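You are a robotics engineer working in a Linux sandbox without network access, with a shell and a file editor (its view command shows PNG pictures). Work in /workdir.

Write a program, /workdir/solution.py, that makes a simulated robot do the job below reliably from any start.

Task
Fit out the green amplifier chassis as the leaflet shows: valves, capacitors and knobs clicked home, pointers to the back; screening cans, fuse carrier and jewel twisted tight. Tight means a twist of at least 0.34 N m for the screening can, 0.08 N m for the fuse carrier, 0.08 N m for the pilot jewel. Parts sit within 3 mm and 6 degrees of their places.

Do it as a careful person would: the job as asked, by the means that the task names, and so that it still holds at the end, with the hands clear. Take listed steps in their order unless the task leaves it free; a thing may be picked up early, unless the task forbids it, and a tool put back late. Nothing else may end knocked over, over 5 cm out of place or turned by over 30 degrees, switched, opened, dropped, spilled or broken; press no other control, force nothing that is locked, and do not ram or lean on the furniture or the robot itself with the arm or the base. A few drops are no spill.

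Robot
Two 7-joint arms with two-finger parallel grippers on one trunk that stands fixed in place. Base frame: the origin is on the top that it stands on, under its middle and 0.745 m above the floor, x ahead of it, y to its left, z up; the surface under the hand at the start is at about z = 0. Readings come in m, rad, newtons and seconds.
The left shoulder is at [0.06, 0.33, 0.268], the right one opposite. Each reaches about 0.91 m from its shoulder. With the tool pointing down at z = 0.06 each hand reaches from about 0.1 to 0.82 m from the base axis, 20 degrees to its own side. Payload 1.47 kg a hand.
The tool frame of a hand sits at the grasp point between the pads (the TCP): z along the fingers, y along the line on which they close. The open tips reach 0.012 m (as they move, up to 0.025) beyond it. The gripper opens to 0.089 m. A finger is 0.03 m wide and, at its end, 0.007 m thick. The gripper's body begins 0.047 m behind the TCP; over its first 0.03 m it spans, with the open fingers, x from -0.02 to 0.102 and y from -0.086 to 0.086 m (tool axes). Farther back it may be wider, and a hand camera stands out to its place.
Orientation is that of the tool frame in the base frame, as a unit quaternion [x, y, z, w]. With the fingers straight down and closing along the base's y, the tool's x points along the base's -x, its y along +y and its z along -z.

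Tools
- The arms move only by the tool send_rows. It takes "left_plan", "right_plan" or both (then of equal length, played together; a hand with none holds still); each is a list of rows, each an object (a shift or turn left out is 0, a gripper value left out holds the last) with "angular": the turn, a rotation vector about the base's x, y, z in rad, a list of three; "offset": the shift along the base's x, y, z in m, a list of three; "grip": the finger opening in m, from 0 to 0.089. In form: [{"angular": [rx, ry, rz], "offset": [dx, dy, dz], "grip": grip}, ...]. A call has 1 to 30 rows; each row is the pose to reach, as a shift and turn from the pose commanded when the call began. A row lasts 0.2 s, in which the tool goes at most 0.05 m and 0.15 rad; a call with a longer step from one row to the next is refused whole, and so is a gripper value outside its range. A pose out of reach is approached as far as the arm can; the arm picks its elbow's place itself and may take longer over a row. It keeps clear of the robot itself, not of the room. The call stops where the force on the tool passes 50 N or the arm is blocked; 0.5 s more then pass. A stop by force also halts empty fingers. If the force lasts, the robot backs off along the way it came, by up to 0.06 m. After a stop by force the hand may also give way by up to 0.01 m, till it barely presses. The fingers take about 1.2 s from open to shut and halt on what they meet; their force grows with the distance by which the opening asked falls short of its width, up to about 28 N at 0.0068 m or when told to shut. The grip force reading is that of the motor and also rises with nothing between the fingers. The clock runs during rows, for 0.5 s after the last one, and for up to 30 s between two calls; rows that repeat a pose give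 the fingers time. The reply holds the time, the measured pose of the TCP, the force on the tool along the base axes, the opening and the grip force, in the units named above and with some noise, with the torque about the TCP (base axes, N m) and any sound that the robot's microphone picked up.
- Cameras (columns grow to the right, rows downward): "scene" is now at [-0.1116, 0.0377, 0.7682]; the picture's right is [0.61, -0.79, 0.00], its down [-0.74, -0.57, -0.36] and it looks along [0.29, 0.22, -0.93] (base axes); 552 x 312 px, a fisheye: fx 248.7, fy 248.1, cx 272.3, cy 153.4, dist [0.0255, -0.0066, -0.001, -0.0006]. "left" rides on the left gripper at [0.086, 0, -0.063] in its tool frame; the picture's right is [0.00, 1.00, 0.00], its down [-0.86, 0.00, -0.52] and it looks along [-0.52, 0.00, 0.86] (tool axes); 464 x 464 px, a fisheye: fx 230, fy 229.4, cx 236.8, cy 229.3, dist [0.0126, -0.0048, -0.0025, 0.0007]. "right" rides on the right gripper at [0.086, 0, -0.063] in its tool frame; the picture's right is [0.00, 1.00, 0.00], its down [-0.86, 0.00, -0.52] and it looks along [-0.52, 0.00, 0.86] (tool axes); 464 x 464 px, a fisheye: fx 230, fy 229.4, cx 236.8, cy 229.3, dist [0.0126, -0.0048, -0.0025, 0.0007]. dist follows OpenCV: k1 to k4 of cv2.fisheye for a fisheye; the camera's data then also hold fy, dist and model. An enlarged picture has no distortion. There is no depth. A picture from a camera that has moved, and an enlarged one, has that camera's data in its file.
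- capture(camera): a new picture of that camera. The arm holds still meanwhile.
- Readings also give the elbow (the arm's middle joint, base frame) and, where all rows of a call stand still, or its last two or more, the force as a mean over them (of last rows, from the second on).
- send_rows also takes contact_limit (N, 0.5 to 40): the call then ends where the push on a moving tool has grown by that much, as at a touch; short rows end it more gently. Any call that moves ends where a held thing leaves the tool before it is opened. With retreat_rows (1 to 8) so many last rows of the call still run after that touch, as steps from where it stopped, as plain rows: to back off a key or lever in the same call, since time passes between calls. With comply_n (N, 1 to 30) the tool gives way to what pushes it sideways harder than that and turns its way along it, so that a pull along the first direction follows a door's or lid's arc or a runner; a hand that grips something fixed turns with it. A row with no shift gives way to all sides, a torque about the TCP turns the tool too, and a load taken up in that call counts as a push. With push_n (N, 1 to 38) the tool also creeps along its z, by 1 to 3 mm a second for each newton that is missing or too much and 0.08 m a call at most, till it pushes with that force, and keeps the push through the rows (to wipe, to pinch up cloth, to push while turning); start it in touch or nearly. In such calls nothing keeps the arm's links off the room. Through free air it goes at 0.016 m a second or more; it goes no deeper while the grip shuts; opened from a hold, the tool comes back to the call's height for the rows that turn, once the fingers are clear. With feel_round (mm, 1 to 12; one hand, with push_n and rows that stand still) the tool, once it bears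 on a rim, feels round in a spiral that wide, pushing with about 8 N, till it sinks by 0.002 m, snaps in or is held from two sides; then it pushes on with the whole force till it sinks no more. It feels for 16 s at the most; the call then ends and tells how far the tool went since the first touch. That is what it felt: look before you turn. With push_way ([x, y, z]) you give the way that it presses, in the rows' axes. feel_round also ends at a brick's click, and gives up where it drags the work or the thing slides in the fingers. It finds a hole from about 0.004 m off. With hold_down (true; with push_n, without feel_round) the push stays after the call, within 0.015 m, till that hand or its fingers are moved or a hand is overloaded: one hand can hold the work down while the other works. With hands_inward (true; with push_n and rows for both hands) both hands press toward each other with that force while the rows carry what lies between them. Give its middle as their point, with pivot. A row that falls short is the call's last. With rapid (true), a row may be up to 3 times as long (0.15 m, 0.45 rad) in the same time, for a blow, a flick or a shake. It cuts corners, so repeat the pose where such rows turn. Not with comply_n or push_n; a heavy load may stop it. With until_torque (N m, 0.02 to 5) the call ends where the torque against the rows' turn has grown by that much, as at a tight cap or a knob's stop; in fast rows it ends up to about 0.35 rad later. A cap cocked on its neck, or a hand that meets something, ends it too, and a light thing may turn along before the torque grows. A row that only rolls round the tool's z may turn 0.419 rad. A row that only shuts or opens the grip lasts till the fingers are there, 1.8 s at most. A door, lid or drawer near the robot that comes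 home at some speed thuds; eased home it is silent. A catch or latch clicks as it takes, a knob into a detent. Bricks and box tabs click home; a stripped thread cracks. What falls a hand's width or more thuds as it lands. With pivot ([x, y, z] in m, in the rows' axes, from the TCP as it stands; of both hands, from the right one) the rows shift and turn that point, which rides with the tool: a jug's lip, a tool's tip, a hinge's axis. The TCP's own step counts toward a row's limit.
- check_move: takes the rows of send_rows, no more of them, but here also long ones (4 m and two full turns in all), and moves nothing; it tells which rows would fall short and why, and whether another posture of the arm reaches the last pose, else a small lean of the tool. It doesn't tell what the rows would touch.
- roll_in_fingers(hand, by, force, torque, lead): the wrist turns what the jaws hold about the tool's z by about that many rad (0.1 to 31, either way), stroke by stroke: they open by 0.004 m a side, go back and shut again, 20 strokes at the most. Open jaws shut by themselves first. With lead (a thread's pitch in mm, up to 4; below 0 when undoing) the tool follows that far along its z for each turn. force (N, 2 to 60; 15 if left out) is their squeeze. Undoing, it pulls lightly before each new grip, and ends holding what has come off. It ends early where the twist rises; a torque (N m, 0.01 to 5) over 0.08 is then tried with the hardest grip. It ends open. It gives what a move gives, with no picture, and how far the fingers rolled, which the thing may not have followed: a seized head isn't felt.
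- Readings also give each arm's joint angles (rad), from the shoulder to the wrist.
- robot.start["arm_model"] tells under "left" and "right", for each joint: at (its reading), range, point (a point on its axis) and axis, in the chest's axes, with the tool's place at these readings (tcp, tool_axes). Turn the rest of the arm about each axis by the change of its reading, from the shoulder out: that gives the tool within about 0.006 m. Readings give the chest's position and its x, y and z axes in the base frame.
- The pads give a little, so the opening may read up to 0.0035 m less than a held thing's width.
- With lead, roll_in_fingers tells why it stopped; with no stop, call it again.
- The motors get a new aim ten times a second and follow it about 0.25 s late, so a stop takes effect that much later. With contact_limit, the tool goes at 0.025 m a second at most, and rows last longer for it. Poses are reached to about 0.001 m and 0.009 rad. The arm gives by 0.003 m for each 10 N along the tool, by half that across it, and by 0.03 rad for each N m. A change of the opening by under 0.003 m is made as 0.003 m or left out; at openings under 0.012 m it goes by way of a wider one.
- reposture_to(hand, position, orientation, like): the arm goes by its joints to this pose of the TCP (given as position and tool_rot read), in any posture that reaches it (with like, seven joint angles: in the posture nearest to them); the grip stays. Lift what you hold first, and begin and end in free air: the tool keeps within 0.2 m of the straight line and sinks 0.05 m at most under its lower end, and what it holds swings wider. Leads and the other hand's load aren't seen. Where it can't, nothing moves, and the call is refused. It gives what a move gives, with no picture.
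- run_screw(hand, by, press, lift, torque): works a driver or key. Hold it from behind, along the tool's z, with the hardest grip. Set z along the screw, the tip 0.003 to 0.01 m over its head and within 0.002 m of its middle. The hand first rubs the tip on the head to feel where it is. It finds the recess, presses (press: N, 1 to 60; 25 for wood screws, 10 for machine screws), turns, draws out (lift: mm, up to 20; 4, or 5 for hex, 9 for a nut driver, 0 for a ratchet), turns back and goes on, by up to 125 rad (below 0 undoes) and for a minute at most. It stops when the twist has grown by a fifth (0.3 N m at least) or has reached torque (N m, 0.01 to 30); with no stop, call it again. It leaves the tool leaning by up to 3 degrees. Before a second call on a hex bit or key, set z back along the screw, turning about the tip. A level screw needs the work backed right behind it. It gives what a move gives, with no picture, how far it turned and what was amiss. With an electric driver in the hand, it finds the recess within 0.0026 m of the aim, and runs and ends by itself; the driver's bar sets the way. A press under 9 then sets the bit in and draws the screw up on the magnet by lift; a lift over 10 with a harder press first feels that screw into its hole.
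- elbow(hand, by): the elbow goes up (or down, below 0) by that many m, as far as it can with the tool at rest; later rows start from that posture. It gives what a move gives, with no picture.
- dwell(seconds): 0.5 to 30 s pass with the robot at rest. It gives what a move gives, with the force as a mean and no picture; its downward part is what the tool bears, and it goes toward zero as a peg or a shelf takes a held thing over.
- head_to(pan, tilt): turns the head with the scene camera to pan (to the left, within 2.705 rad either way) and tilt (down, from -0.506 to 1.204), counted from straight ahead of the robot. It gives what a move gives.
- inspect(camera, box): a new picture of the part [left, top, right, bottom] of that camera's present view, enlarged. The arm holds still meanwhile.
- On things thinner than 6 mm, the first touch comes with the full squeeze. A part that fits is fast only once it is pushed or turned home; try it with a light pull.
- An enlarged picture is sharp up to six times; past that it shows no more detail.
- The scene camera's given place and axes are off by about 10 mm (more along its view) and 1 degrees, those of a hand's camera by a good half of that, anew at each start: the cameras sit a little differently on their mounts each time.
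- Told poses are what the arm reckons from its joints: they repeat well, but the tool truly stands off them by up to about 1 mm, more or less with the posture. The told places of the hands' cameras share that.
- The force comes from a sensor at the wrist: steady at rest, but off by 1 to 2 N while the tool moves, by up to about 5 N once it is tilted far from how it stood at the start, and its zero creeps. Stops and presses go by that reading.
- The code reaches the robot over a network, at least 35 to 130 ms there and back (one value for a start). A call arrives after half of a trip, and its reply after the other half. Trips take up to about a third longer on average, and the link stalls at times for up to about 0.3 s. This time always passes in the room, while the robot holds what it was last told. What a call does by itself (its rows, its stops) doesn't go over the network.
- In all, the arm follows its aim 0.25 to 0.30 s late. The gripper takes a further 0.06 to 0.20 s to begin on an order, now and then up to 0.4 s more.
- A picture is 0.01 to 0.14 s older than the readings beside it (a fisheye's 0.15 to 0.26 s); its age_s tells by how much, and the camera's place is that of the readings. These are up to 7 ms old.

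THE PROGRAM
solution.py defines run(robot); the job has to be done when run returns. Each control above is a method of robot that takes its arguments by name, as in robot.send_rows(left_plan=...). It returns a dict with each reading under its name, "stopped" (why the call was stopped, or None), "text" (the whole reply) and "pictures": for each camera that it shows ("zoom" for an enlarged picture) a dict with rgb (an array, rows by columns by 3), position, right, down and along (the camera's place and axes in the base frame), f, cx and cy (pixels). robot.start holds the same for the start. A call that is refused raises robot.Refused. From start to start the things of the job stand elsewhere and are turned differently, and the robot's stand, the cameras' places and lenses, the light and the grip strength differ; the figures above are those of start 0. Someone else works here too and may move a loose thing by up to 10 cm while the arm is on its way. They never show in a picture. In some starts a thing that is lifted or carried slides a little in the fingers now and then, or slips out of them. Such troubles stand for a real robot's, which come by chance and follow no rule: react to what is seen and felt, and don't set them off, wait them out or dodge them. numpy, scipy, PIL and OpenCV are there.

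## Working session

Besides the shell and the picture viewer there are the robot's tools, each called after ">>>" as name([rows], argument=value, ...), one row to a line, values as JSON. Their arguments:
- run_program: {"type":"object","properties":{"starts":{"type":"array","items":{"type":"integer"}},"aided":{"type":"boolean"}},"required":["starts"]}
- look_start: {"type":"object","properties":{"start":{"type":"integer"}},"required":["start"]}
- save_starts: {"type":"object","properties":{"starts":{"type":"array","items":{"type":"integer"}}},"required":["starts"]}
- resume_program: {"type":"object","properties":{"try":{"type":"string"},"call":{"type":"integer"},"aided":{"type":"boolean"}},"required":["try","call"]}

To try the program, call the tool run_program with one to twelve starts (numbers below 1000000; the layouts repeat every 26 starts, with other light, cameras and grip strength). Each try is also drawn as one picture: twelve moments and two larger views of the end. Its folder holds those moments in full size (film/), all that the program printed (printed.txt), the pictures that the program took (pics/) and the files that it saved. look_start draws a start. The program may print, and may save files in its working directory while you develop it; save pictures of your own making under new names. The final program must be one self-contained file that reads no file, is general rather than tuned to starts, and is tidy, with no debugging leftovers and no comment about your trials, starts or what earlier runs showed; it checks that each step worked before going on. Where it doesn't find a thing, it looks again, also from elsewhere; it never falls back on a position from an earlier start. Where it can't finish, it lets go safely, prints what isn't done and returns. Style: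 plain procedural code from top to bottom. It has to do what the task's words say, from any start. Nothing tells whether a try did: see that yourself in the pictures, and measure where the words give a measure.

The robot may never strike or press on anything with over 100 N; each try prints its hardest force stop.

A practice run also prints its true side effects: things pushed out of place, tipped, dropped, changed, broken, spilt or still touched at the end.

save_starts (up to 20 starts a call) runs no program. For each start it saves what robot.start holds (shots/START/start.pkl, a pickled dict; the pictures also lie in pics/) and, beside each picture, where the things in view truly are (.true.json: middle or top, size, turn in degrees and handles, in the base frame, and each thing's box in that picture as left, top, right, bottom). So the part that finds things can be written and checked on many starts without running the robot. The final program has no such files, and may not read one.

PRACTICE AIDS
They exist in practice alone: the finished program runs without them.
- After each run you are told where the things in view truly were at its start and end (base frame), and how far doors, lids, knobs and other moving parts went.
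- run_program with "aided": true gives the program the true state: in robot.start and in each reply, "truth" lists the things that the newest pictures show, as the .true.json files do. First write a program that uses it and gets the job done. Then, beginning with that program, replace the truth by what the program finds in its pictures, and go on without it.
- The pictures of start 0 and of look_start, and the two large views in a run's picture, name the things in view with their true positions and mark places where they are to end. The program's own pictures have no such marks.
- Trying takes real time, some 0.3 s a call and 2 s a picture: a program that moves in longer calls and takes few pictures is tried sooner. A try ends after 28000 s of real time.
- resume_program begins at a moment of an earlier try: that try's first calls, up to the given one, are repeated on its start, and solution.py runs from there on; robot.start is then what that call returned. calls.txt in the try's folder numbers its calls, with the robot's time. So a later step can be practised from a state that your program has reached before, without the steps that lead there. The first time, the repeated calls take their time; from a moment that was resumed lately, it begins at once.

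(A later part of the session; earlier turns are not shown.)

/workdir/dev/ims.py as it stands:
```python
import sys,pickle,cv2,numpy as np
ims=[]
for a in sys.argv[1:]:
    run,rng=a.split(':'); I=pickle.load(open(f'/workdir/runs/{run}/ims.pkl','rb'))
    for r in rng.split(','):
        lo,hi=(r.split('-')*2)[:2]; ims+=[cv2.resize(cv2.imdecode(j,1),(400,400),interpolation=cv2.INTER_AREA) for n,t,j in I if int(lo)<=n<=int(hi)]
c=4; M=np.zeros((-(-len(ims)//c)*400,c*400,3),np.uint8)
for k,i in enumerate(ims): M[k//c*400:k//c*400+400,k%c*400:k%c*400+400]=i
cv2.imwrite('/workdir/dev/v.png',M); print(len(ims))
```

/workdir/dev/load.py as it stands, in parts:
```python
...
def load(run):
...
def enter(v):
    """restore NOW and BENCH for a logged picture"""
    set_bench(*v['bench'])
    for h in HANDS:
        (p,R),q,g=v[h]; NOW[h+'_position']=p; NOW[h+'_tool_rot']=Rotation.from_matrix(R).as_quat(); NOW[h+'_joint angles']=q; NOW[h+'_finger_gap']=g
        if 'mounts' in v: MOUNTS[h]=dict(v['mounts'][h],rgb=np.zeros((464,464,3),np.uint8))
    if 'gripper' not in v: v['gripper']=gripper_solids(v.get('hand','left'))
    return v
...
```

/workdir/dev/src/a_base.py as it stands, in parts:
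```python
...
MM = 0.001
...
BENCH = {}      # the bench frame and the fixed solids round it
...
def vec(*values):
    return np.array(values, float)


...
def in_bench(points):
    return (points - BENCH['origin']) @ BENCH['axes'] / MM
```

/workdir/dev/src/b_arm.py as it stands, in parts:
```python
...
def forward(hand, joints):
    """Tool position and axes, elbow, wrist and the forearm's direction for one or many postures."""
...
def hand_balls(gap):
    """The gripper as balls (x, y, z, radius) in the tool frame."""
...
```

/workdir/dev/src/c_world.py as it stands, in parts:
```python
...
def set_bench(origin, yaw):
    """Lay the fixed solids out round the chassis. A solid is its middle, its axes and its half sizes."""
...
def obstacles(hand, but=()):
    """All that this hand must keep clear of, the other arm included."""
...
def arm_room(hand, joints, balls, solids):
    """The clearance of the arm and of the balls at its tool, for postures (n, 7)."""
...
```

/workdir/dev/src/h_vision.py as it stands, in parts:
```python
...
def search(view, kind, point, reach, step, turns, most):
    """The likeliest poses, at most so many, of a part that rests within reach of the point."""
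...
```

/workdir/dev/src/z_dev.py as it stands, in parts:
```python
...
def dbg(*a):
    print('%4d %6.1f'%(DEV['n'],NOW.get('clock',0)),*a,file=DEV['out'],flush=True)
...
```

```bash
cd /workdir; python3 dev/rep.py 024_start13 | cut -c1-190 | head -70; grep -c . /tmp/m_all.txt; grep -E 'FAILED|STUCK|<' /tmp/m_all.txt | cut -c1-330
```

```text
101 survey 45 tiles; leaflet True
204 STOCK {'knob': 4, 'jewel': 1, 'fuse': 1, 'capacitor': 2, 'small valve': 3, 'can': 3, 'footed valve': 3} unsure [] cpu 116
204 STEP knob (128, -62) ref 0  | fit [343 86 22] cost 0.2 lean 0 | press (127.7 -61.9) 6:66.2 6:66.2 14:66.0 26:65.0*(128 -62 F-6 2)
223 STEP knob (80, -62) ref 0  | fit [397 13 22] cost 0.2 lean 0 | press (79.9 -61.5) 6:66.2 6:66.2 14:66.1 26:65.1*(80 -62 F-7 2)
243 STEP knob (32, -62) ref 0  | fit [147 -196 10] cost 0.6 lean 8 | press (31.9 -62.2) 6:66.1 6:66.1 14:65.9 26:65.1*(32 -62 F-7 0)
268 STEP knob (-16, -62) ref 2  | rest knob [265 153 8] cost 2.6 -> [440 30 11] [-0.4 0.9 0 ] | rest knob [436 30 9] cost 2.7 -> [460 10 11] [-0.7 0.7 0 ]
307 rest plan knob [459 8 10] cost 2.7 -> [460 30 11] [-0.4 0.9 0 ] | rest knob [459 29 9] cost 2.3 -> [440 30 11] [-0.4 0.9 0 ]
332 gripped 23.7 of 29.4 [-1.1, 1.3, 7.0] off [-0.12 -0.99 3.4 ]
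333 pick failed [0.88 -0.99 6.6 ] [-0.5, -0.4, 0.2]
341 rest plan knob [461 27 10] cost 2.3 -> [460 10 11] [0 1 0] | rest knob [456 8 9] cost 2.3 -> [460 10 11] [0 1 0] | rest knob [457 7 10] cost 2.3 -> [460 10 11] [0 1 0]
405 rest plan knob [457 8 9] cost 2.3 -> [460 30 11] [0 1 0] | rest knob [458 27 10] cost 2.2 -> [440 30 11] [-0.7 0.7 0 ] | rest knob [441 27 10] cost 2.6 -> [460 30 11] [-0.4 0.9 0 ]
465 rest plan knob [459 28 9] cost 2.6 -> [460 10 11] [-0.7 0.7 0 ] | rest knob [460 6 9] cost 2.9 -> [460 10 11] [-0.7 0.7 0 ] | rest knob [460 6 10] cost 2.8 -> [460 10 11] [-0.7 0.7 0 ]
518 put down [0.32 -0.16 3.29] [-1.0, -0.6, 0.6]
526 rest plan knob [460 8 9] cost 2.9 -> [460 30 11] [-0.4 0.9 0 ] | rest knob [457 26 9] cost 2.6 -> [460 10 11] [-0.7 0.7 0 ] | rest knob [460 6 9] cost 2.9 -> [460 30 11] [-0.4 0.9 0 ]
585 rest plan knob [459 28 9] cost 2.6 -> [440 30 11] [-0.7 0.7 0 ] | rest knob [440 27 9] cost 2.7 -> [460 10 11] [-0.4 0.9 0 ] | rest knob [457 6 9] cost 2.8 -> [460 30 11] [-0.4 0.9 0 ]
643 rest plan knob [458 26 9] cost 2.6 -> [460 30 11] [-0.7 0.7 -0 ]
657 FAILED knob
657 STEP jewel (-73, -62) ref 2  | fit [233 -21 23] cost 0.4 lean 0 | press (-73.4 -62.0) 6:69.3 6:69.2
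686 roll [-73.2 -61.6 95.8]  rolled: 2.67 | strokes: 4 | stopped: the twist at the wrist rose to the torque asked 
687 STEP fuse (-129, -62) ref 2  | fit [332 -156 23] cost 1.4 lean 45 | press (-129.3 -61.9) 6:70.0 6:68.3 6:68.2
713 roll [-128.8 -62.1 111.2]  rolled: 4.433 | strokes: 4 | stopped: the twist at the wrist rose to the torque ask
714 STEP capacitor (-36, 52) ref 2  | fit [-390 -16 29] cost 0.5 lean 60 | press (-35.7 51.8) 6:67.5 6:64.2 6:64.2 14:64.1 26:63.0*(-37 52 F-7 0)
734 STEP capacitor (19, 52) ref 2  | fit [-246 117 29] cost 1.3 lean 45
742 gripped 34.8 of 34.5 [-2.6, -1.0, 4.1] off [0.28 -0.87 1.48]
750 press (21.6 52.2) 6:73.9 6:64.4 6:64.5 14:64.3 26:63.0*(20 52 F-6 1)
756 STEP small valve (39, -8) ref 2  | fit [-223 -5 49] cost -0.7 lean 0 | press (38.8 -8.2) 6:76.0 6:75.9 14:74.2 26:69.9*(39 -8 F-8 1)
777 STEP small valve (85, -8) ref 2  | fit [-223 -75 49] cost -0.4 lean 0 | press (85.0 -8.2) 6:75.4 6:75.3 14:73.5 26:69.3*(85 -8 F-8 1)
798 STEP small valve (131, -8) ref 2  | fit [-223 65 49] cost -0.4 lean 0 | press (131.0 -8.2) 6:76.6 6:76.5 14:74.1 26:70.4*(131 -8 F-6 3)
819 STEP can (39, -8) ref 2  | fit [311 -201 15] cost 0.8 lean 60 | press (39.2 -7.8) 6:113.7 6:96.7 6:80.9 6:68.2 6:68.3
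847 twist 0.00:0.00
853 STOP send_rows stopped in row 3 (left hand): the torque grew by the amount asked; the commanded pose is now the measured one
854 twist 1.00:0.01
856 STEP can (85, -8) ref 2  | fit [288 41 26] cost 1.0 lean 45
861 before can [291 39 26] sc 4298 col 1.64 sh 0.62 err [-2.7 -0.5 -0.5] tilt 90/90 shift [-2.8 -0.3 0 ]
874 press (85.2 -7.6) 6:114.0 6:96.7 6:79.6 6:66.8 6:66.9
885 twist 0.00:0.00
891 STOP send_rows stopped in row 5 (left hand): the torque grew by the amount asked; the commanded pose is now the measured one
892 twist 1.00:-0.01
894 STEP can (131, -8) ref 4  | fit [224 86 27] cost 1.0 lean 60
903 STOP send_rows stopped in row 4 (left hand): the held thing left the tool; the commanded pose is now the measured one
904 SLIPPED at [223 87 110]
910 examine 1 can [237 82 24] sc 11535 col 1.96 sh 0.85 err [0.1 0.1 -3 ] tilt 84/90 vote 0.5
913 fit plan [236 82 26] cost 0.9 lean 60
917 before can [235 81 26] sc 5582 col 1.88 sh 0.79 err [0.3 1.7 -0.5] tilt 90/90 shift [-0.1 1.3 0 ]
927 press (131.6 -8.0) 6:115.2 6:99.6 6:85.2 6:71.0 6:67.2 6:67.3
940 twist 0.00:0.01
946 STOP send_rows stopped in row 2 (left hand): the torque grew by the amount asked; the commanded pose is now the measured one
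947 twist 1.00:0.00
949 STEP footed valve (-16, -8) ref 4  | fit [-179 -255 16] cost 0.2 lean 60 | press (-16.1 -8.2) 6:73.3 6:73.3 14:69.6 26:63.7*(-16 -8 F-7 -0)
969 STEP footed valve (-71, -8) ref 4  | fit [-190 -134 28] cost 1.4 lean 60 | press (-70.8 -7.7) 6:72.5 6:72.0 14:68.7 26:63.1*(-71 -7 F-5 -2)
992 STEP footed valve (-126, -8) ref 6  | fit [-369 92 28] cost 0.2 lean 52 | press (-126.5 -8.2) 6:73.3 6:72.5 14:69.2 26:63.8*(-126 -8 F-6 -2)
52
2 0 12 18s 78 |knF0|knF0|knF8|knrF0|je|fuF60|caF45|caF52|smF0|smF0|smF0|caF45|caF60|carF60|foF0|foF52|fo<NO PLAN 1 0>!!FAILED [(array([-524.,   32.,   16.]), array([ 0.4, -0.9,  0. ]))]
3 0 53 32s 81 |knF0|knF0|knF8|knF0|je|fuF45|caF45|carF60|smF0|smF0|smF0|caF45|caF45|ca<NO PLAN 1 0>!!FAILED [(array([ 36., 238.,  15.]), array([1. , 0.2, 0. ]))]|foF0|foF52|forF52short<pick failed >F45
5 1 15 161s 97 |knF0|knF15|knrF0|knrF0|je|fuF45|caF60|carshortrF52|smF0|smF0|smF0|caF45|caF45|ca<NO PLAN 1 0>!!FAILED [(array([ -8., 249.,  14.]), array([1. , 0.3, 0. ]))]|foF60|forF60|forF60
5 0 55 80s 98 r|knF0|knF0|knF8|knrrrshort<pick failed >rF0|je|fuF60|caF52|carF52|smF0|smF0|smF0|caF60|caF60|carF60|foF45|foF60|foF45
8 0 18 58s 100 r<t0><t1>|knF0|knF0|knF0|knF15|je|fuF45<t0>|carF60|carF52|smF0|smF0|smF0|caF0|caF60|caF52|foF52|foF60|foF52
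10 0 20 29s 114 r|knF0|knF0|knF0|knrrF0|je|fur<t0>F60|caF0|caF52|smF0|smF0|smF0|caF60|carF52|carF60|foF0|foF60|forF52
11 1 21 46s 86 |knF0|knF0|knF0|knF0|je|furF60|caF52|carF45|smF0|smF0|smF0|caF45|carF60short|ca<NO PLAN 1 0>!!FAILED [(array([112., 228.,  15.]), array([-0.9, -0.5,  0. ]))]|foF60|foF60|foF30
13 1 23 23s 106 |knF0|knF0|knF7|knrF0|jeF0|fuF60|carF60|carF60|smF0|smF0|smF0|caF52|caF45|caF60<t0>|foF52|foF60|forF52
14 0 24 26s 137 r|knF0|knF0|knF8|knr<t0>rrrF0|je|furrF60|caF45|carrF52|smF0|smF0|smF0|caF60|carF45|carshortshortF60|foF60|foF60|forF60
16 1 66 18s 107 r|knF0|knF0|knF0|knrrF0|je|fuF45|caF60|carF52|smF0|smF0|smF0|caF52|caF52|carshort<pick failed >rF60|foF45|foF45|forF60
18 0 28 34s 81 |knF0|knF0|knF0|knF0|je|furF60|caF60|carF53|smF0|smF0|smF0|caF60|carF45|ca<NO PLAN 1 0>!!FAILED [(array([-101.,  231.,   15.]), array([0.5, 0.9, 0. ]))]|foF60|foF45|forF60
19 1 29 19s 78 r|knF0|knF0|knF0|knF0|je|fuF45|caF52|ca<NO PLAN 1 0>!!FAILED [(array([-404.,  263.,   17.]), array([0.9, 0.4, 0. ]))]|smF0|smF0|smF0|caF60|caF52|caF60|foF0|foF60|forF60
25 1 35 18s 102 r|knF0|knF0|knF0|knrrF0|je|fuF52|caF45|carF53|smF0|smF0|smF0|caF60|caF52|caF45|foF60|foF52|forF53short<pick failed >F45
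```

```bash
cd /workdir; cat > dev/odd.py <<'E'
import sys,re,glob
# only the unusual lines of a run
for f in sorted(glob.glob('/workdir/runs/%s*/dbg.txt'%sys.argv[1])):
    print('==',f.split('/')[-2]); step=''; out=[]
    for l in open(f):
        t=re.sub(r'\s+',' ',l[11:].strip()).replace('[ ','[').replace('. ',' ').replace('.]',']'); n=l[:4].strip()
        if not n.isdigit(): out.append(l.rstrip()[:150]); continue
        if t.startswith('STEP'): step=t.split()[1]; continue
        if t.startswith('STOP') and re.search('changed by as much|torque grew|twist at the|held thing left',t): continue
        if t.startswith('rest plan'):
            if 'knob' in t: out.append(n+' '+t[10:])
            continue
        if t.startswith('press'):
            m=re.match(r'press (\d+) at \[(.*?)\]',t)
            if 'pop' in t or 'crack' in t: out.append(n+' '+t)
            continue
        if t.startswith('twist'):
            out.append(('+' if out and out[-1].lstrip('+').startswith('tw') else '')+'tw%s/%s/%s'%(re.search(r'turned (\S+)',t)[1],re.search(r'tq (\S+)',t)[1],t.split()[-1])); continue
        if t.startswith('gripped') and 'twist' not in t:
            v=[float(x) for x in re.findall(r'-?\d+\.?\d*',t)]
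            if abs(v[0]-v[1])>2 or max(map(abs,v[2:5]))>5: out.append(n+' '+t[:90])
            continue
        if t.startswith('not there'):
            out.append(('+' if out and 'x:' in out[-1] else n+' ')+'x:'+t[11:]); continue
        if t.startswith(('STOCK',)):
            if "'knob': 4, 'jewel': 1, 'fuse': 1, 'capacitor': 2, 'small valve': 3, 'can': 3, 'footed valve': 3} unsure []" not in t: out.append(n+' '+t)
            continue
        if t.startswith(('examine','before','in hand','fit plan','put down','gripped','roll')) or t.startswith('survey 45 tiles; leaflet True'): continue
        out.append(n+' '+step[:4]+' '+t[:110])
    s=''
    for o in out: s+=(' '+o[1:] if o[0]=='+' else '\n'+o)
    print(s.strip())
E
for s in 2 3 5 7 9 11; do python3 dev/odd.py 024_start$s/.. 2>/dev/null; done; python3 dev/odd.py 024_start[2-9] | cut -c1-220;  python3 dev/odd.py 024_start11 | cut -c1-220
```

```text
== 024_start2
174 x:small valve [-223 -5 49] x:knob [-270 23 38] x:small valve [-37 -101 72] x:small valve [-71 -101 72] x:small valve [-133 -101 72] x:small valve [19 -100 72] x:small valve [-98 -100 72] x:small valve [53 -100 72] x:
266 STOCK {'knob': 4, 'jewel': 1, 'fuse': 1, 'capacitor': 2, 'small valve': 2, 'can': 3, 'footed valve': 3} unsure [] cpu 129
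333  survey 43 tiles; leaflet True
339 x:small valve [37 -104 72] x:small valve [-51 -112 72] x:small valve [-11 -105 72] x:small valve [64 -104 71] x:small valve [-223 -5 49] x:small valve [-87 -112 72] x:small valve [126 -104 71] x:small valve [-128 -11
421 STOCK {'knob': 4, 'jewel': 1, 'fuse': 1, 'capacitor': 2, 'small valve': 2, 'can': 3, 'footed valve': 3} unsure [] cpu 167
487 knob [350 145 10] cost 2.7 -> [440 110 17] [-0 -0.4 0.9]
tw-1.74/0.29/125.0 tw-0.59/-0.05/125.0 tw-1.75/0.17/131.0 tw-0.46/-0.10/131.0
917 can pick failed [7.9 0.77 22.94] [-1.7, 0.0, 1.4]
tw-1.63/-0.17/173.0 tw-0.09/-0.07/173.0
== 024_start3
175 x:knob [-270 24 38] x:small valve [-223 -5 49] x:small valve [-72 -102 72] x:small valve [-33 -102 72] x:small valve [-127 -101 72] x:small valve [17 -101 72] x:small valve [53 -101 72]
266 STOCK {'knob': 4, 'jewel': 1, 'fuse': 1, 'capacitor': 2, 'small valve': 2, 'can': 3, 'footed valve': 3} unsure ['capacitor'] cpu 130
342 STOCK {'knob': 4, 'jewel': 1, 'fuse': 1, 'capacitor': 2, 'small valve': 3, 'can': 3, 'footed valve': 3} unsure ['capacitor'] cpu 151
tw-1.75/0.21/-5.0 tw-0.09/-0.04/-8.0 tw-1.62/-0.07/115.0 tw-0.07/-0.14/120.0 tw-1.74/0.31/-105.0 tw-0.19/-0.05/-113.0
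792 x:footed valve [-188 -180 23]
== 024_start5
268 knob [412 -35 10] cost 0.3 -> [460 10 12] [-0.1 -0.1 1 ]
307 knob [372 -180 9] cost 1.6 -> [460 30 14] [-0.4 0.2 0.9]
317 gripped 25.2 of 29.4 [-0.9, -0.3, 8.9] off [-0.36 -0.26 2.53]
318 knob pick failed [-0.46 -0.06 2.43] [0.0, 0.3, -0.1]
329 knob [375 -180 10] cost 1.8 -> [460 10 14] [-0.4 -0.2 0.9]
329 knob travel failed 0 no way [0.38 -0.24 0.36 2.66 0.38 1.41 -0.86] [2.27 0.35 0.43 2.65 2.31 -1.04 -0.04]
tw-1.74/0.27/-91.0 tw-0.51/-0.07/-91.0 tw-1.74/0.19/125.0 tw-0.91/-0.04/125.0 tw-1.74/0.27/140.0 tw-0.48/-0.08/140.0
== 024_start7
146 x:can [-142 -94 97] x:knob [-270 -64 37] x:small valve [-224 -5 49] x:small valve [-127 -100 72] x:small valve [-7 -90 73] x:small valve [-33 -102 73] x:small valve [-105 -101 72] x:small valve [23 -100 73] x:can [1 
298 STOCK {'knob': 4, 'jewel': 1, 'fuse': 1, 'capacitor': 2, 'small valve': 2, 'can': 2, 'footed valve': 3} unsure [] cpu 137
367  survey 43 tiles; leaflet True
373 x:can [-119 -123 77] x:can [-84 -123 77] x:can [-177 191 15] x:can [-24 192 15] x:can [-30 -95 77] x:can [-140 191 15]
525 knob [359 -36 23] cost -0.0 -> [260 90 25] [0 0.3 1 ]
tw-1.73/0.25/-52.0 tw-0.88/-0.07/-52.0
856 can INSERT FAILED
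tw-1.75/0.16/-17.0 tw-0.25/-0.08/-17.0 tw-1.75/0.23/-118.0 tw-0.33/-0.19/-123.0
== 024_start9
215 STOCK {'knob': 4, 'jewel': 1, 'fuse': 1, 'capacitor': 2, 'small valve': 3, 'can': 3, 'footed valve': 3} unsure ['can'] cpu 118
264 gripped 0.0 of 12.8 [-0.6, -0.5, 0.1] off [0.12 0.63 -0.04]
265 knob pick failed [0.12 0.63 -0.04] [-0.4, -0.5, 0.1]
272 x:knob [393 111 23]
329 knob [314 164 9] cost 2.3 -> [280 90 23] [-0 1 0]
349 knob [277 87 21] cost 2.5 -> [280 70 30] [-0.4 -0 0.9]
543 capa INSERT FAILED
tw-1.66/-0.07/3.0 tw-0.45/-0.05/3.0 tw-1.74/0.38/165.0 tw-0.24/-0.11/163.0 tw-1.74/0.16/62.0 tw-0.26/-0.09/62.0
== 024_start11
222  SLIPPED at [121 153 105]
239 gripped 0.0 of 29.1 [-0.5, 0.9, -0.3] off [-0.41 0.05 0.59]
240  pick failed [-0.41 -0.05 0.59] [-0.4, 0.8, -0.2]
324 x:knob [124 -181 11]
357 knob [411 92 11] cost 0.9 -> [240 90 23] [-0 -0 1]
425 fuse SWING left dq 0.88 err 0.54 [0.3 0.5 0.3]
436 fuse SWING left dq 1.18 err 0.54 [0.2 0.1 -0.2]
486 capa SLIPPED at [-238 165 110]
492 x:capacitor [-254 194 17]
534 capa STOP send_rows stopped in row 1 (left hand): the arm was blocked (arm near the robot's body); the commanded po
534 capa travel failed 0 2 [0.42 0 1.07 2.88 1.38 -0.96 1.56] [-0.64 0.44 2.03 2.96 1.23 -0.75 2.3 ]
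535 capa STOP send_rows stopped in row 1 (left hand): the arm was blocked (arm near the robot's body); the commanded po
535 capa travel failed 1 1 [0.42 0 1.07 2.88 1.38 -0.96 1.56] [-0.64 0.44 2.03 2.96 1.23 -0.75 2.3 ]
536 capa STOP send_rows stopped in row 2 (left hand): the arm was blocked (arm near the robot's body); the commanded po
536 capa travel failed 2 1 [0.42 0.02 1.07 2.88 1.37 -0.96 1.59] [-0.64 0.44 2.03 2.96 1.23 -0.75 2.3 ]
537 capa STOP send_rows stopped in row 2 (left hand): the arm was blocked (arm near the robot's body); the commanded po
537 capa travel failed 0 1 [0.42 0.03 1.07 2.88 1.37 -0.96 1.57] [-0.5 0.57 1.9 2.94 1.25 -0.88 -0.92]
538 capa STOP send_rows stopped in row 2 (left hand): the arm was blocked (arm near the robot's body); the commanded po
538 capa travel failed 1 1 [0.42 0.05 1.07 2.88 1.36 -0.96 1.46] [-0.5 0.57 1.9 2.94 1.25 -0.88 -0.92]
540 capa STOP send_rows stopped in row 2 (left hand): the arm was blocked (arm near the robot's body); the commanded po
540 capa travel failed 2 1 [0.43 0.07 1.06 2.89 1.36 -0.94 1.3 ] [-0.5 0.57 1.9 2.94 1.25 -0.88 -0.92]
541 capa STOP send_rows stopped in row 2 (left hand): the arm was blocked (arm near the robot's body); the commanded po
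541 capa travel failed 0 1 [0.43 0.07 1.06 2.89 1.35 -0.93 1.32] [0.45 0.04 1.1 3 1.08 -0.78 2.69]
542 capa STOP send_rows stopped in row 2 (left hand): the arm was blocked (arm near the robot's body); the commanded po
542 capa travel failed 1 1 [0.43 0.06 1.06 2.89 1.35 -0.92 1.34] [0.45 0.04 1.1 3 1.08 -0.78 2.69]
543 capa STOP send_rows stopped in row 2 (left hand): the arm was blocked (arm near the robot's body); the commanded po
543 capa travel failed 2 1 [0.43 0.06 1.06 2.89 1.35 -0.91 1.35] [0.45 0.04 1.1 3 1.08 -0.78 2.69]
tw-1.74/0.27/175.0 tw-0.03/-0.05/175.0 tw-1.74/0.26/-91.0 tw-0.52/-0.06/-90.0 tw-1.74/0.19/104.0 tw-0.08/-0.07/104.0
791 foot SWING left dq 0.67 err 0.19 [-5.6 30 -53.4] stopped (left hand): the held thing left the tool; the commanded p
791 foot travel failed 0 2 [-0.25 0.22 -0.02 1.73 -0.16 1.19 -1.48] [-0.06 0.06 -0.2 2.27 0.79 1.26 -2.34]
792 foot SLIPPED at [-260 -95 245]
792 foot INSERT FAILED
799 x:footed valve [-266 -107 28]
880 foot INSERT FAILED
```

```bash
cd /workdir; show(){ awk -v a=$2 -v b=$3 '($1+0>=a && $1+0<=b)' runs/$1/dbg.txt | grep -v 'changed by as much' | sed -E 's/ +/ /g; s/\[ /[/g' | cut -c1-200; echo; }; declare -f show > dev/show.sh; show 024_start7 815 900; show 024_start9 490 590
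```

```text
 817 1322.8 in hand can [93. -7. 178.] sc 2025 col 0.85 sh 0.70 err [-10. 0.4 -12.3] tilt 1/31 | moved [-5.4 0.3 -6.4] rot [0.1 1. 0.1] was sh 0.38 err [-4.6 0.2 -5.9] tilt 0/31
 819 1326.5 press 6 at [85.9 -7.2 122.8] [-0.9, -1.1, 5.1] 
 820 1328.8 press 6 at [86.3 -7.2 122.4] [-0.9, -1.0, 5.3] 
 823 1332.8 press 6 at [85.7 -8. 119.7] [-0.8, -1.1, 3.1] 
 824 1335.0 press 6 at [86.9 -7.8 118.2] [-1.0, -1.3, 4.7] 
 825 1337.3 press 6 at [88.1 -7.8 116.5] [-1.2, -1.6, 4.6] 
 826 1339.5 press 6 at [89.3 -7.9 115.1] [0.1, -1.2, 3.7] 
 829 1344.2 press 6 at [86.2 -4.7 117.6] [-1.7, -1.8, 4.1] 
 830 1346.5 press 6 at [87.6 -4. 115.9] [-1.2, -1.4, 4.6] 
 831 1348.7 press 6 at [89.1 -4.2 113.7] [-1.0, -1.6, 4.0] 
 832 1350.9 press 6 at [91.3 -4.2 111.7] [-0.9, -1.7, 4.0] 
 833 1353.2 press 6 at [92.4 -4.1 109.6] [-0.1, -2.0, 4.3] 
 834 1355.4 press 6 at [93. -3.9 108.3] [-0.8, -1.4, 4.5] 
 837 1360.1 press 6 at [83.2 -7.9 123.3] [-0.9, -1.1, 4.9] 
 838 1362.3 press 6 at [83.2 -7.8 123.1] [-1.0, -0.5, 5.5] 
 841 1366.2 press 6 at [86. -9.3 122.9] [-1.1, -1.0, 5.5] 
 842 1368.5 press 6 at [86.2 -9.3 122.6] [-0.8, -0.6, 5.9] 
 845 1372.4 press 6 at [83.4 -6.1 122.8] [-0.8, -1.3, 4.8] 
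 846 1374.6 press 6 at [83.5 -5.9 122.6] [-1.1, -0.7, 6.0] 
 849 1378.5 press 6 at [84. -8.9 122.8] [-0.7, -1.2, 3.3] 
 850 1380.8 press 6 at [83.9 -9.1 122.4] [-0.9, -1.0, 5.3] 
 853 1384.8 press 6 at [86.1 -8.1 122.4] [-0.5, -1.0, 3.8] 
 854 1387.0 press 6 at [86. -8.2 122.3] [-0.9, -0.8, 5.4] 
 856 1389.0 INSERT FAILED
 865 1406.0 put down [-0.25 0.1 -2.96] [0.4, -0.9, -0.8]
 872 1413.4 examine 0 can [464. 4. 15.] sc 4088 col 1.20 sh 0.94 err [1.3 -0.3 -0.4] tilt 90/90 vote 0.0
 875 1417.5 examine 1 can [464. 4. 15.] sc 6965 col 0.88 sh 0.89 err [1.2 -0.4 -0.4] tilt 90/90 vote 2.2
 875 1417.5 fit plan [464. 4. 15.] cost 0.8 lean 45
 879 1423.8 before can [464. 4. 15.] sc 3285 col 0.64 sh 0.91 err [1.1 -0.6 -0.3] tilt 90/90 shift [-0.1 -0.1 0.1]
 881 1429.0 gripped 29.3 of 29.2 [0.3, -0.7, -0.5] off [-0.3 0.81 0.43]
 887 1436.2 in hand can [86. -8. 178.] sc 2525 col 0.23 sh 0.92 err [0.2 -0.7 0.2] tilt 2/0 | moved [0.9 0. 0.3] rot [-0.1 1.5 0.2] was sh 0.84 err [-0.7 -0.7 -0.1] tilt 0/0
 889 1440.0 press 6 at [84.6 -8. 108.7] [0.0, -0.6, -0.8] 
 890 1442.2 press 6 at [84.4 -8. 87.2] [0.0, -0.5, -0.9] 
 891 1444.4 press 6 at [84.7 -7.8 67.9] [-2.9, 1.8, 8.4] 
 892 1446.7 press 6 at [84.6 -7.7 68. ] [-1.2, -0.1, 7.3] 
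 897 1455.9 gripped for the twist 29.3 of 29.6 [0.8, -0.1, -0.4] [0.44 -0.26 -0.05 2.56 -0.02 0.84 -1. ]
 899 1459.3 twist 0 load 0.00 turned -1.75 tq 0.16 [84.7 -8.1 142.5] -17.0

 490 824.4 press 14 at [-38.1 49.8 76.5] [0.0, -1.1, 13.6] 
 491 826.5 press 26 at [-36.2 51.7 74.6] [-3.5, -3.8, 24.3] 
 492 828.7 press 26 at [-36. 51.9 74.3] [-4.8, -5.1, 25.7] 
 495 832.9 press 6 at [-35.8 48.5 76.5] [-0.6, -0.7, 5.8] 
 496 835.1 press 6 at [-35.8 48.6 76.5] [0.0, -0.7, 3.8] 
 497 837.3 press 14 at [-35.8 48.7 75.9] [-0.1, -0.8, 12.2] 
 498 839.5 press 26 at [-36.3 49.1 75.2] [-0.9, -2.3, 25.4] 
 499 841.7 press 26 at [-36.6 49.5 75.1] [-0.4, -2.5, 24.6] 
 502 845.8 press 6 at [-33.8 51. 75.5] [-0.4, 0.2, 3.6] 
 503 848.0 press 6 at [-34. 52.6 74.8] [0.2, -0.1, 4.9] 
 504 850.2 press 14 at [-34.3 53.3 74.1] [-0.6, -1.0, 13.6] 
 505 852.4 press 26 at [-32. 55.5 71.7] [-2.8, -5.0, 23.4] 
 506 854.6 press 26 at [-30. 57.6 68.7] [-3.4, -8.1, 22.5] 
 509 858.9 press 6 at [-37.8 52.6 76.1] [-0.3, 0.3, 0.0] 
 510 861.1 press 6 at [-37.9 53. 73.6] [-1.2, 0.5, 3.6] 
 511 863.3 press 6 at [-37.6 52.9 72.9] [-1.1, -0.4, 5.7] 
 512 865.5 press 14 at [-37.6 52.8 72.5] [-1.3, -0.4, 12.0] 
 513 867.7 press 26 at [-33.9 55.6 69.4] [-6.9, -5.6, 23.1] 
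 514 869.9 press 26 at [-31.5 57.1 66.4] [-7.8, -8.8, 23.1] 
 517 874.1 press 6 at [-33.7 50.9 76.2] [-0.4, 0.2, 0.5] 
 518 876.2 press 6 at [-34. 52.4 69.9] [0.0, -0.9, 5.4] 
 519 878.4 press 6 at [-33.9 53.1 69.5] [0.0, -0.7, 4.7] 
 520 880.6 press 14 at [-33.5 55. 67.9] [-2.4, -1.9, 12.0] 
 521 882.8 press 26 at [-24.4 63.3 55.1] [-3.6, -16.0, 16.5] 
 522 885.0 press 26 at [-24.6 63. 51.1] [-6.8, -14.9, 24.1] 
 525 889.6 press 6 at [-36.5 54.3 75.8] [-0.4, 0.2, 0.3] 
 526 891.8 press 6 at [-37. 54.1 66.7] [-0.5, 0.3, 0.3] 
 527 894.0 press 6 at [-37.5 53.5 58.5] [-0.8, 0.7, 2.1] 
 528 896.2 press 6 at [-37.3 53.6 58.2] [-1.3, 0.7, 6.3] 
 529 898.4 press 14 at [-36.5 54.7 52.6] [-1.4, 0.5, 13.4] 
 530 900.6 press 26 at [-37.2 54.8 51.8] [-4.2, -0.1, 24.6] 
 531 902.7 press 26 at [-37.2 54.8 51.8] [-4.2, 0.0, 24.9] 
 534 907.3 press 6 at [-37.8 50.7 76.6] [-0.4, -0.1, 0.2] 
 535 909.5 press 6 at [-37.9 50.8 67.7] [-0.3, 0.2, 0.2] 
 536 911.7 press 6 at [-37. 50.6 59. ] [-0.3, 0.1, 0.3] 
 537 913.9 press 6 at [-37.5 50.6 52.2] [-1.1, 0.2, 3.9] 
 538 916.1 press 6 at [-37.7 50.5 52.2] [-1.5, 0.1, 6.3] 
 539 918.2 press 14 at [-37.7 50.6 52. ] [-1.0, 0.3, 12.4] 
 540 920.4 press 26 at [-38. 50.5 51.9] [-5.2, 0.4, 24.7] 
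 541 922.6 press 26 at [-38. 50.6 51.8] [-6.3, 0.5, 27.5] 
 543 925.1 INSERT FAILED
 561 953.2 examine 0 capacitor [313. 64. 47.] sc 4140 col 1.71 sh 0.80 err [0.5 0.7 0. ] tilt 0/0 vote 11.8
 564 957.0 examine 1 capacitor [313. 64. 47.] sc 10428 col 1.28 sh 0.98 err [0.1 0.5 0. ] tilt 0/0 vote 19.7
 564 957.0 fit plan [313. 64. 47.] cost -1.0 lean 0
 569 963.1 before capacitor [313. 64. 47.] sc 7188 col 2.10 sh 0.97 err [-0.2 0.2 0. ] tilt 0/0 shift [-0.3 -0.2 0. ]
 571 968.4 gripped 34.7 of 34.6 [-0.3, 0.0, 0.7] off [-0.29 -0.16 0.25]
 577 976.0 in hand capacitor [-35. 53. 128.] sc 4612 col 0.73 sh 0.93 err [0.4 0.3 0.4] tilt 0/0 | moved [0.4 -0.1 0.3] rot [0.1 0.3 -0. ] was sh 0.91 err [0.1 0.4 0.1] tilt 0/0
 579 979.4 press 6 at [-36.5 51.9 65.5] [0.2, -0.6, -0.4] 
 580 981.6 press 6 at [-36.9 52. 64.6] [-0.4, -0.4, 4.8] 
 581 983.8 press 14 at [-37. 51.9 64.4] [-1.3, 0.4, 14.0] 
 582 986.0 press 26 at [-36.8 51.7 63.5] [-8.0, 2.3, 26.4] heard: snap
 584 988.5 STEP capacitor (19, 52) ref 8 cpu 151
 584 988.5 rest plan capacitor [-252. 140. 25.] cost 1.7 -> [320. 70. 29.] [-0.7 0.7 0. ]
 590 997.0 before capacitor [-252. 141. 25.] sc 8603 col 2.39 sh 0.94 err [-0. -0.2 -0.5] tilt 102/103 shift [1. -0.1 0. ]
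```

```bash
cd /workdir; . dev/show.sh; show 024_start7 800 817; show 024_start9 465 489;  show 024_start11 800 905 | grep -v 'press 6'; python3 dev/ims.py 024_start7:805-817 024_start9:470-486
```

```text
 800 1299.3 STOP send_rows stopped in row 9 (left hand): the torque grew by the amount asked; the commanded pose is now the measured one
 801 1299.3 twist 1 load 0.00 turned -0.88 tq -0.07 [39.1 -7.5 146.8] TIGHT -52.0
 803 1301.9 STEP can (85, -8) ref 3 cpu 212
 803 1301.9 fit plan [490. -64. 15.] cost 2.2 lean 60
 807 1307.7 before can [490. -64. 15.] sc 3109 col 0.56 sh 0.95 err [0.7 -0.9 0.6] tilt 90/90 shift [0. -0.5 0. ]
 809 1312.9 gripped 29.3 of 29.1 [-0.3, -0.5, 0.0] off [0.04 -0.5 0.3 ]
 817 1322.8 in hand can [93. -7. 178.] sc 2025 col 0.85 sh 0.70 err [-10. 0.4 -12.3] tilt 1/31 | moved [-5.4 0.3 -6.4] rot [0.1 1. 0.1] was sh 0.38 err [-4.6 0.2 -5.9] tilt 0/31

 465 780.2 examine 1 capacitor [320. 71. 29.] sc 15620 col 2.04 sh 1.00 err [-0.1 -0.5 0.3] tilt 90/90 vote 4.3
 465 780.2 fit plan [320. 71. 29.] cost 0.3 lean 60
 469 788.1 before capacitor [320. 71. 29.] sc 8826 col 2.44 sh 1.00 err [-0.1 -0.4 0.2] tilt 90/90 shift [-0.1 0.2 -0.1]
 471 793.2 gripped 34.5 of 34.6 [-0.2, 0.0, 0.7] off [0.47 0.54 0.41]
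 479 803.7 in hand capacitor [-38. 50. 128.] sc 1832 col -0.12 sh 0.95 err [-0.1 0.5 -0.1] tilt 2/2 | moved [-1.6 -0.2 2.4] rot [-0. 1.5 0.2] was sh 0.84 err [1.4 0.7 -2.5] tilt 0/2
 481 807.0 press 6 at [-36.3 51.9 78.3] [-1.2, 0.2, 5.9] 
 482 809.2 press 6 at [-36.2 52. 78.3] [-1.0, 0.3, 4.2] 
 483 811.4 press 14 at [-36. 52. 77.6] [-1.1, -0.4, 11.7] 
 484 813.7 press 26 at [-33. 55.2 74.3] [-7.4, -6.3, 25.4] 
 485 815.9 press 26 at [-32.6 55.5 73.8] [-6.4, -7.0, 25.6] 
 488 820.0 press 6 at [-37.5 49.3 76.7] [-0.6, 0.1, 4.7] 
 489 822.2 press 6 at [-37.5 49.5 76.6] [-0.6, -0.1, 4.9] 

 810 1340.7 examine 0 footed valve [-416. -301. 16.] sc 8827 col 2.33 sh 0.92 err [0.1 -0.3 0. ] tilt 91/91
 813 1345.7 examine 1 footed valve [-416. -301. 16.] sc 14099 col 1.86 sh 0.94 err [0.1 -0.3 -0. ] tilt 91/91
 813 1345.7 fit plan [-416. -301. 16.] cost 0.3 lean 52
 817 1352.5 before footed valve [-416. -301. 16.] sc 8922 col 2.41 sh 0.95 err [-0.4 -0.4 -0. ] tilt 91/91 shift [-0.5 -0.2 -0. ]
 819 1358.1 gripped 30.4 of 30.0 [-0.6, 0.8, 0.3] off [0.12 0.17 0.05]
 825 1367.4 in hand footed valve [-14. -4. 136.] sc 3039 col 0.13 sh 0.93 err [-2. 0.1 1.8] tilt 6/4 | moved [-0.7 -0.1 5. ] rot [-0. -6. 0.] was sh 0.71 err [-1.3 0.1 -3.2] tilt 0/4
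 829 1375.2 press 14 at [-17.2 -7.2 76.4] [-0.3, 1.6, 11.6] 
 830 1377.4 press 26 at [-17. -7. 76.4] [-3.7, 0.3, 23.7] 
 831 1379.6 press 26 at [-17. -7. 76.3] [-4.5, 0.0, 26.4] 
 835 1385.6 press 14 at [-13.6 -9.5 79.1] [-1.3, 1.0, 13.7] 
 836 1387.8 press 26 at [-14.5 -8.8 78.5] [-2.7, 1.8, 27.0] 
 837 1390.0 press 26 at [-14.6 -8.7 78.5] [-2.2, 1.8, 24.2] 
 841 1396.2 press 14 at [-15.7 -6.8 75.9] [-0.2, -0.4, 12.5] 
 842 1398.4 press 26 at [-15.3 -6.6 75.3] [-3.3, -0.9, 25.6] 
 843 1400.6 press 26 at [-15.4 -6.3 75.3] [-3.1, -1.0, 25.4] 
 848 1408.9 press 14 at [-15.9 -10. 76.3] [-1.7, 1.3, 13.6] 
 849 1411.0 press 26 at [-16.1 -9.8 76.2] [-4.5, 0.5, 26.3] 
 850 1413.2 press 26 at [-16.2 -9.5 76.3] [-3.8, 0.4, 23.7] 
 855 1421.5 press 14 at [-12.3 -9.1 75.9] [-0.8, 1.2, 14.9] 
 856 1423.7 press 26 at [-12.4 -8.6 75.9] [-4.2, 1.2, 26.0] 
 857 1425.9 press 26 at [-12.5 -8.4 75.8] [-4.0, 0.2, 26.1] 
 862 1434.2 press 14 at [-15.4 -7.6 75.7] [-0.7, 0.8, 12.5] 
 863 1436.4 press 26 at [-15.2 -7. 75.7] [-4.3, -1.2, 25.9] 
 864 1438.6 press 26 at [-15.1 -6.9 75.7] [-4.1, -1.3, 25.8] 
 869 1446.9 press 14 at [-13.2 -10.8 76. ] [-0.7, 1.0, 12.8] 
 870 1449.1 press 26 at [-13.5 -10.1 75.8] [-3.4, 0.4, 25.3] 
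 871 1451.3 press 26 at [-13.5 -10. 75.7] [-3.2, 0.3, 25.0] 
 876 1459.6 press 14 at [-12.7 -7.2 75.4] [-1.3, 0.6, 15.2] 
 877 1461.8 press 26 at [-13. -6.5 75.1] [-3.4, 0.2, 25.4] 
 878 1464.0 press 26 at [-13.2 -6.4 75.1] [-3.1, 0.0, 25.1] 
 880 1465.6 INSERT FAILED
 887 1477.7 put down [0.72 -0.73 2.85] [-0.6, 1.0, 0.2]
 892 1483.3 examine 0 footed valve [-421. -297. 14.] sc 8095 col 2.27 sh 0.98 err [0.3 -0.2 -2.5] tilt 87/91
 895 1487.4 examine 1 footed valve [-421. -297. 16.] sc 12941 col 1.75 sh 0.95 err [0.5 0. 0.1] tilt 91/91
 895 1487.4 fit plan [-421. -297. 16.] cost 0.3 lean 45
 899 1494.3 before footed valve [-422. -297. 16.] sc 7369 col 1.96 sh 0.94 err [0.9 0.3 0.2] tilt 91/91 shift [0.4 0.3 0.1]
 901 1499.4 gripped 30.4 of 30.2 [-0.2, 0.7, 2.4] off [-0.02 -0.19 -0.09]

3
```

View /workdir/dev/v.png

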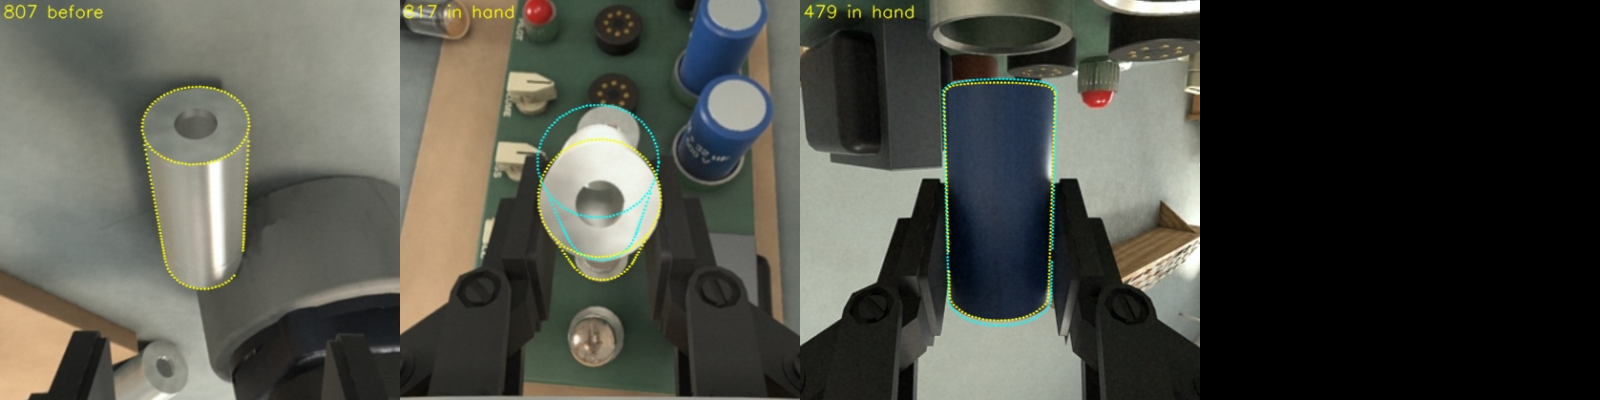

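```bash
cd /workdir; . dev/show.sh; grep -n 'STEP footed' runs/024_start9/dbg.txt | cut -c1-60; show 024_start9 828 852; show 024_start2 905 925; cat > dev/ends.py <<'E'
exec(open('/workdir/dev/load.py').read())
for f in sorted(glob.glob('/workdir/runs/%s*/log.pkl'%sys.argv[1])):
    L=pickle.load(open(f,'rb')); out={}
    v=L[-1]; set_bench(*v['bench'])
    for v in L[-6:]:
        for t in v['truth'] or []:
            x,y,z=in_bench(np.array(t['centre']))
            if abs(x)<160 and abs(y)<85 and 70<z<112: out[(t['name'].split()[-1][:3],round(x/10),round(y/10))]=t['tilt']
    print(f.split('/')[-2],len(out),{k:t for k,t in out.items() if t>1})
E
python3 dev/ends.py 024
```

```text
304: 817 1368.4 STEP footed valve (-16, -8) ref 13 cpu 164
313: 837 1400.0 STEP footed valve (-71, -8) ref 13 cpu 165
322: 857 1432.9 STEP footed valve (-126, -8) ref 13 cpu 166
 830 1387.4 in hand footed valve [-13. -4. 133.] sc 2800 col 0.15 sh 0.87 err [-1. -0.6 3.3] tilt 0/1 | moved [2.6 -0.2 7.2] rot [-0.1 0.5 0.2] was sh 0.57 err [-3.5 -0.4 -3.8] tilt 0/1
 832 1390.8 press 6 at [-15.3 -6.7 72.6] [-0.5, -2.2, 4.1] 
 833 1393.0 press 6 at [-15.3 -6.6 72.3] [-0.1, -1.8, 6.1] 
 834 1395.2 press 14 at [-15.4 -6.7 68.6] [-2.2, -1.7, 14.8] 
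 835 1397.5 press 26 at [-15. -6.4 63.9] [-3.4, -1.9, 24.0] heard: snap
 837 1400.0 STEP footed valve (-71, -8) ref 13 cpu 165
 837 1400.0 fit plan [-71. -134. 28.] cost 0.1 lean 45
 842 1405.4 before footed valve [-72. -136. 28.] sc 6129 col 2.23 sh 0.97 err [-0.7 2.1 1.2] tilt 91/91 shift [-1.1 2.6 0.1]
 844 1411.2 gripped 30.4 of 30.1 [-0.1, -1.1, 0.8] off [-0.53 1.74 0.54]
 850 1420.4 in hand footed valve [-71. -7. 138.] sc 2463 col 0.96 sh 0.95 err [0.1 -0.1 -1. ] tilt 1/1 | moved [-0.5 -0. 1.3] rot [-0.1 -1. -0.1] was sh 0.78 err [0.6 -0.1 -2.3] tilt 0/1
 852 1424.0 press 6 at [-71.7 -8.9 73.7] [0.5, -0.8, 4.6] 

 907 1343.6 gripped for the twist 28.8 of 29.6 [0.6, 0.0, 1.2] [0.07 -0.19 0.2 2.5 0.05 0.83 1.62]
 908 1345.6 STOP send_rows stopped in row 6 (left hand): the torque grew by the amount asked; the commanded pose is now the measured one
 909 1345.6 twist 1 load -0.01 turned -0.46 tq -0.10 [85.5 -7.7 146.6] TIGHT 131.0
 911 1348.1 STEP can (131, -8) ref 6 cpu 217
 911 1348.1 rest plan can [190. -247. 17.] cost 2.3 -> [320. 70. 27.] [-0.7 0.7 0. ]
 916 1354.3 before can [190. -247. 17.] sc 5013 col 1.68 sh 0.84 err [1.1 -0.2 2.4] tilt 87/90 shift [-0. -0. -0.]
 917 1357.0 pick failed [7.9 0.77 22.94] [-1.7, 0.0, 1.4]
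 921 1363.1 examine 0 can [191. -248. 15.] sc 8460 col 2.89 sh 0.96 err [0.1 0.1 -0.4] tilt 90/90 vote 0.0
 924 1367.0 examine 1 can [190. -247. 15.] sc 14617 col 2.59 sh 0.89 err [0.9 -0.1 -0.4] tilt 90/90 vote 2.9
 924 1367.0 rest plan can [190. -247. 15.] cost 2.4 -> [460. 30. 15.] [-0.4 0.9 0. ]

024_start1 14 {}
024_start11 15 {('val', -7, -1): 2}
024_start13 14 {}
024_start2 15 {}
024_start3 15 {}
024_start5 15 {}
024_start7 15 {}
024_start9 15 {('val', -2, -1): 3}
```

```bash
cd /workdir; . dev/show.sh; show 024_start11 476 533 | cut -c1-170; show 024_start11 544 560 | cut -c1-150; cat > dev/t32.py <<'E'
exec(open('/workdir/dev/load.py').read())
v=enter(load('024_start11')[60])
for q in ([0.42,0,1.07,2.88,1.38,-0.96,1.56],[-0.64,0.44,2.03,2.96,1.23,-0.75,2.3],[0.45,0.04,1.1,3,1.08,-0.78,2.69],[1.01,0.37,0.62,2.06,-0.67,1.34,-0.47]):
    q=vec(*q); b=hand_balls(0.04); p,R,e,w,_=forward('left',q)
    print('tcp',in_bench(p).round(),'z',(R[:,2]@BENCH['axes']).round(1),'elbow',in_bench(e).round(),'wrist',in_bench(w).round(),'room',arm_room('left',q[None],b,obstacles('left')))
    r={k:arm_room('left',q[None],b,[x])[0] for k,x in BENCH['solids'].items()}; print('   ',[(k,round(r[k]/MM)) for k in sorted(r,key=r.get)[:3]])
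E
python3 dev/t32.py
```

```text
 481 823.8 before capacitor [-253. 193. 17.] sc 8930 col 2.39 sh 0.98 err [0.3 0.3 0.4] tilt 90/90 shift [0.1 0.4 0.1]
 483 828.9 gripped 34.9 of 34.6 [0.0, 1.1, 0.2] off [-0.17 -0.48 -0.24]
 485 831.3 STOP send_rows stopped in row 4 (left hand): the held thing left the tool; the commanded pose is now the measured one
 486 833.9 SLIPPED at [-238. 165. 110.]
 489 836.3 examine 0 capacitor [-256. 192. 17.] sc -8337 col -3.00 sh 0.34 err [-6.1 -53.9 0.3] tilt 90/90 vote 0.0
 492 840.4 examine 1 capacitor [-256. 194. 17.] sc -15823 col -3.00 sh 0.33 err [-4.6 -55.6 0.3] tilt 90/90 vote 1.4
 492 840.4 not there: capacitor [-254. 194. 17.]
 502 849.4 examine 0 capacitor [-299. 158. 18.] sc 9347 col 2.69 sh 0.99 err [0.4 0.4 1.3] tilt 91/90 vote 0.0
 505 854.6 examine 1 capacitor [-299. 158. 18.] sc 17559 col 2.67 sh 0.99 err [0.3 0.2 0.8] tilt 90/90 vote 6.8
 505 854.6 rest plan capacitor [-299. 158. 18.] cost 1.5 -> [280. 50. 29.] [-0.7 0.7 0. ]
 509 860.6 before capacitor [-299. 157. 18.] sc 9078 col 2.70 sh 0.98 err [-0.1 0.5 0.8] tilt 90/90 shift [-0.4 0.2 0.1]
 511 865.6 gripped 34.9 of 34.5 [-0.5, 1.3, 0.3] off [0.3 -0.81 0.12]
 517 875.8 put down [0.81 -0.08 0.58] [-0.7, 1.3, 0.6]
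 522 880.7 examine 0 capacitor [280. 51. 29.] sc 8192 col 2.22 sh 1.00 err [0.1 0.1 -0.7] tilt 90/90 vote 0.0
 525 885.5 examine 1 capacitor [280. 51. 29.] sc 14865 col 1.89 sh 1.00 err [0. -0. -0.7] tilt 90/90 vote 4.4
 525 885.5 fit plan [280. 51. 29.] cost 0.5 lean 52

 547 913.1 before capacitor [280. 51. 29.] sc 4907 col 0.93 sh 0.99 err [-0.2 -0.1 -0.6] tilt 90/90 shift [-0.3 -0.1 0.1]
 549 919.4 gripped 34.9 of 34.6 [-0.7, 1.6, 0.5] off [0.57 0.08 0.4 ]
 557 930.2 in hand capacitor [19. 51. 129.] sc 4770 col 1.00 sh 0.99 err [1.4 -0.1 -0.2] tilt 1/1 | moved [0.3 -0.1 -1.3] rot [-0.1 1.2 -0.3] was sh 0
 559 933.7 press 6 at [19.5 52.4 67. ] [-0.5, 0.3, -1.0] 
 560 935.9 press 6 at [19.4 52.7 65.3] [-0.7, 0.1, 5.5] 

tcp [222.  34. 186.] z [-0.4  0.7 -0.5] elbow [ 257. -297.  561.] wrist [ 363. -172.  250.] room [0.036]
    [('pole', 36), ('board', 40), ('label', 40)]
tcp [279.  10. 112.] z [-0.   0.6 -0.8] elbow [ 128. -275.  543.] wrist [ 336. -180.  277.] room [0.012]
    [(('left', 'shoulder'), 12), ('board', 40), ('label', 40)]
tcp [289.  14. 115.] z [-0.1  0.7 -0.7] elbow [ 256. -288.  560.] wrist [ 347. -210.  230.] room [0.011]
    [(('left', 'shoulder'), 11), ('board', 40), ('label', 40)]
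tcp [441.  15. 100.] z [-0.6  0.1 -0.8] elbow [ 286. -201.  526.] wrist [527. -27. 340.] room [0.013]
    [('bracket', 13), ('pole', 14), (('right', 'shoulder'), 15)]
```

```bash
cd /workdir; grep -m2 reposture runs/024_start1/calls.txt | cut -c1-400; grep -h 'travel failed' runs/02[24]*/dbg.txt | sed -E 's/ +/ /g' | awk '$5==0' | cut -c1-150
```

```text
3 4.5 s reposture_to
4 6.1 s reposture_to
 338 457.4 travel failed 0 2 [ 0.97 0.36 0.65 2.06 -0.68 1.34 -0.46] [ 1.01 0.37 0.62 2.06 -0.67 1.34 -0.47]
 534 895.9 travel failed 0 2 [ 0.42 0. 1.07 2.88 1.38 -0.96 1.56] [-0.64 0.44 2.03 2.96 1.23 -0.75 2.3 ]
 537 899.8 travel failed 0 1 [ 0.42 0.03 1.07 2.88 1.37 -0.96 1.57] [-0.5 0.57 1.9 2.94 1.25 -0.88 -0.92]
 541 905.4 travel failed 0 1 [ 0.43 0.07 1.06 2.89 1.35 -0.93 1.32] [ 0.45 0.04 1.1 3. 1.08 -0.78 2.69]
 791 1318.9 travel failed 0 2 [-0.25 0.22 -0.02 1.73 -0.16 1.19 -1.48] [-0.06 0.06 -0.2 2.27 0.79 1.26 -2.34]
 329 443.3 travel failed 0 no way [ 0.38 -0.24 0.36 2.66 0.38 1.41 -0.86] [ 2.27 0.35 0.43 2.65 2.31 -1.04 -0.04]
```

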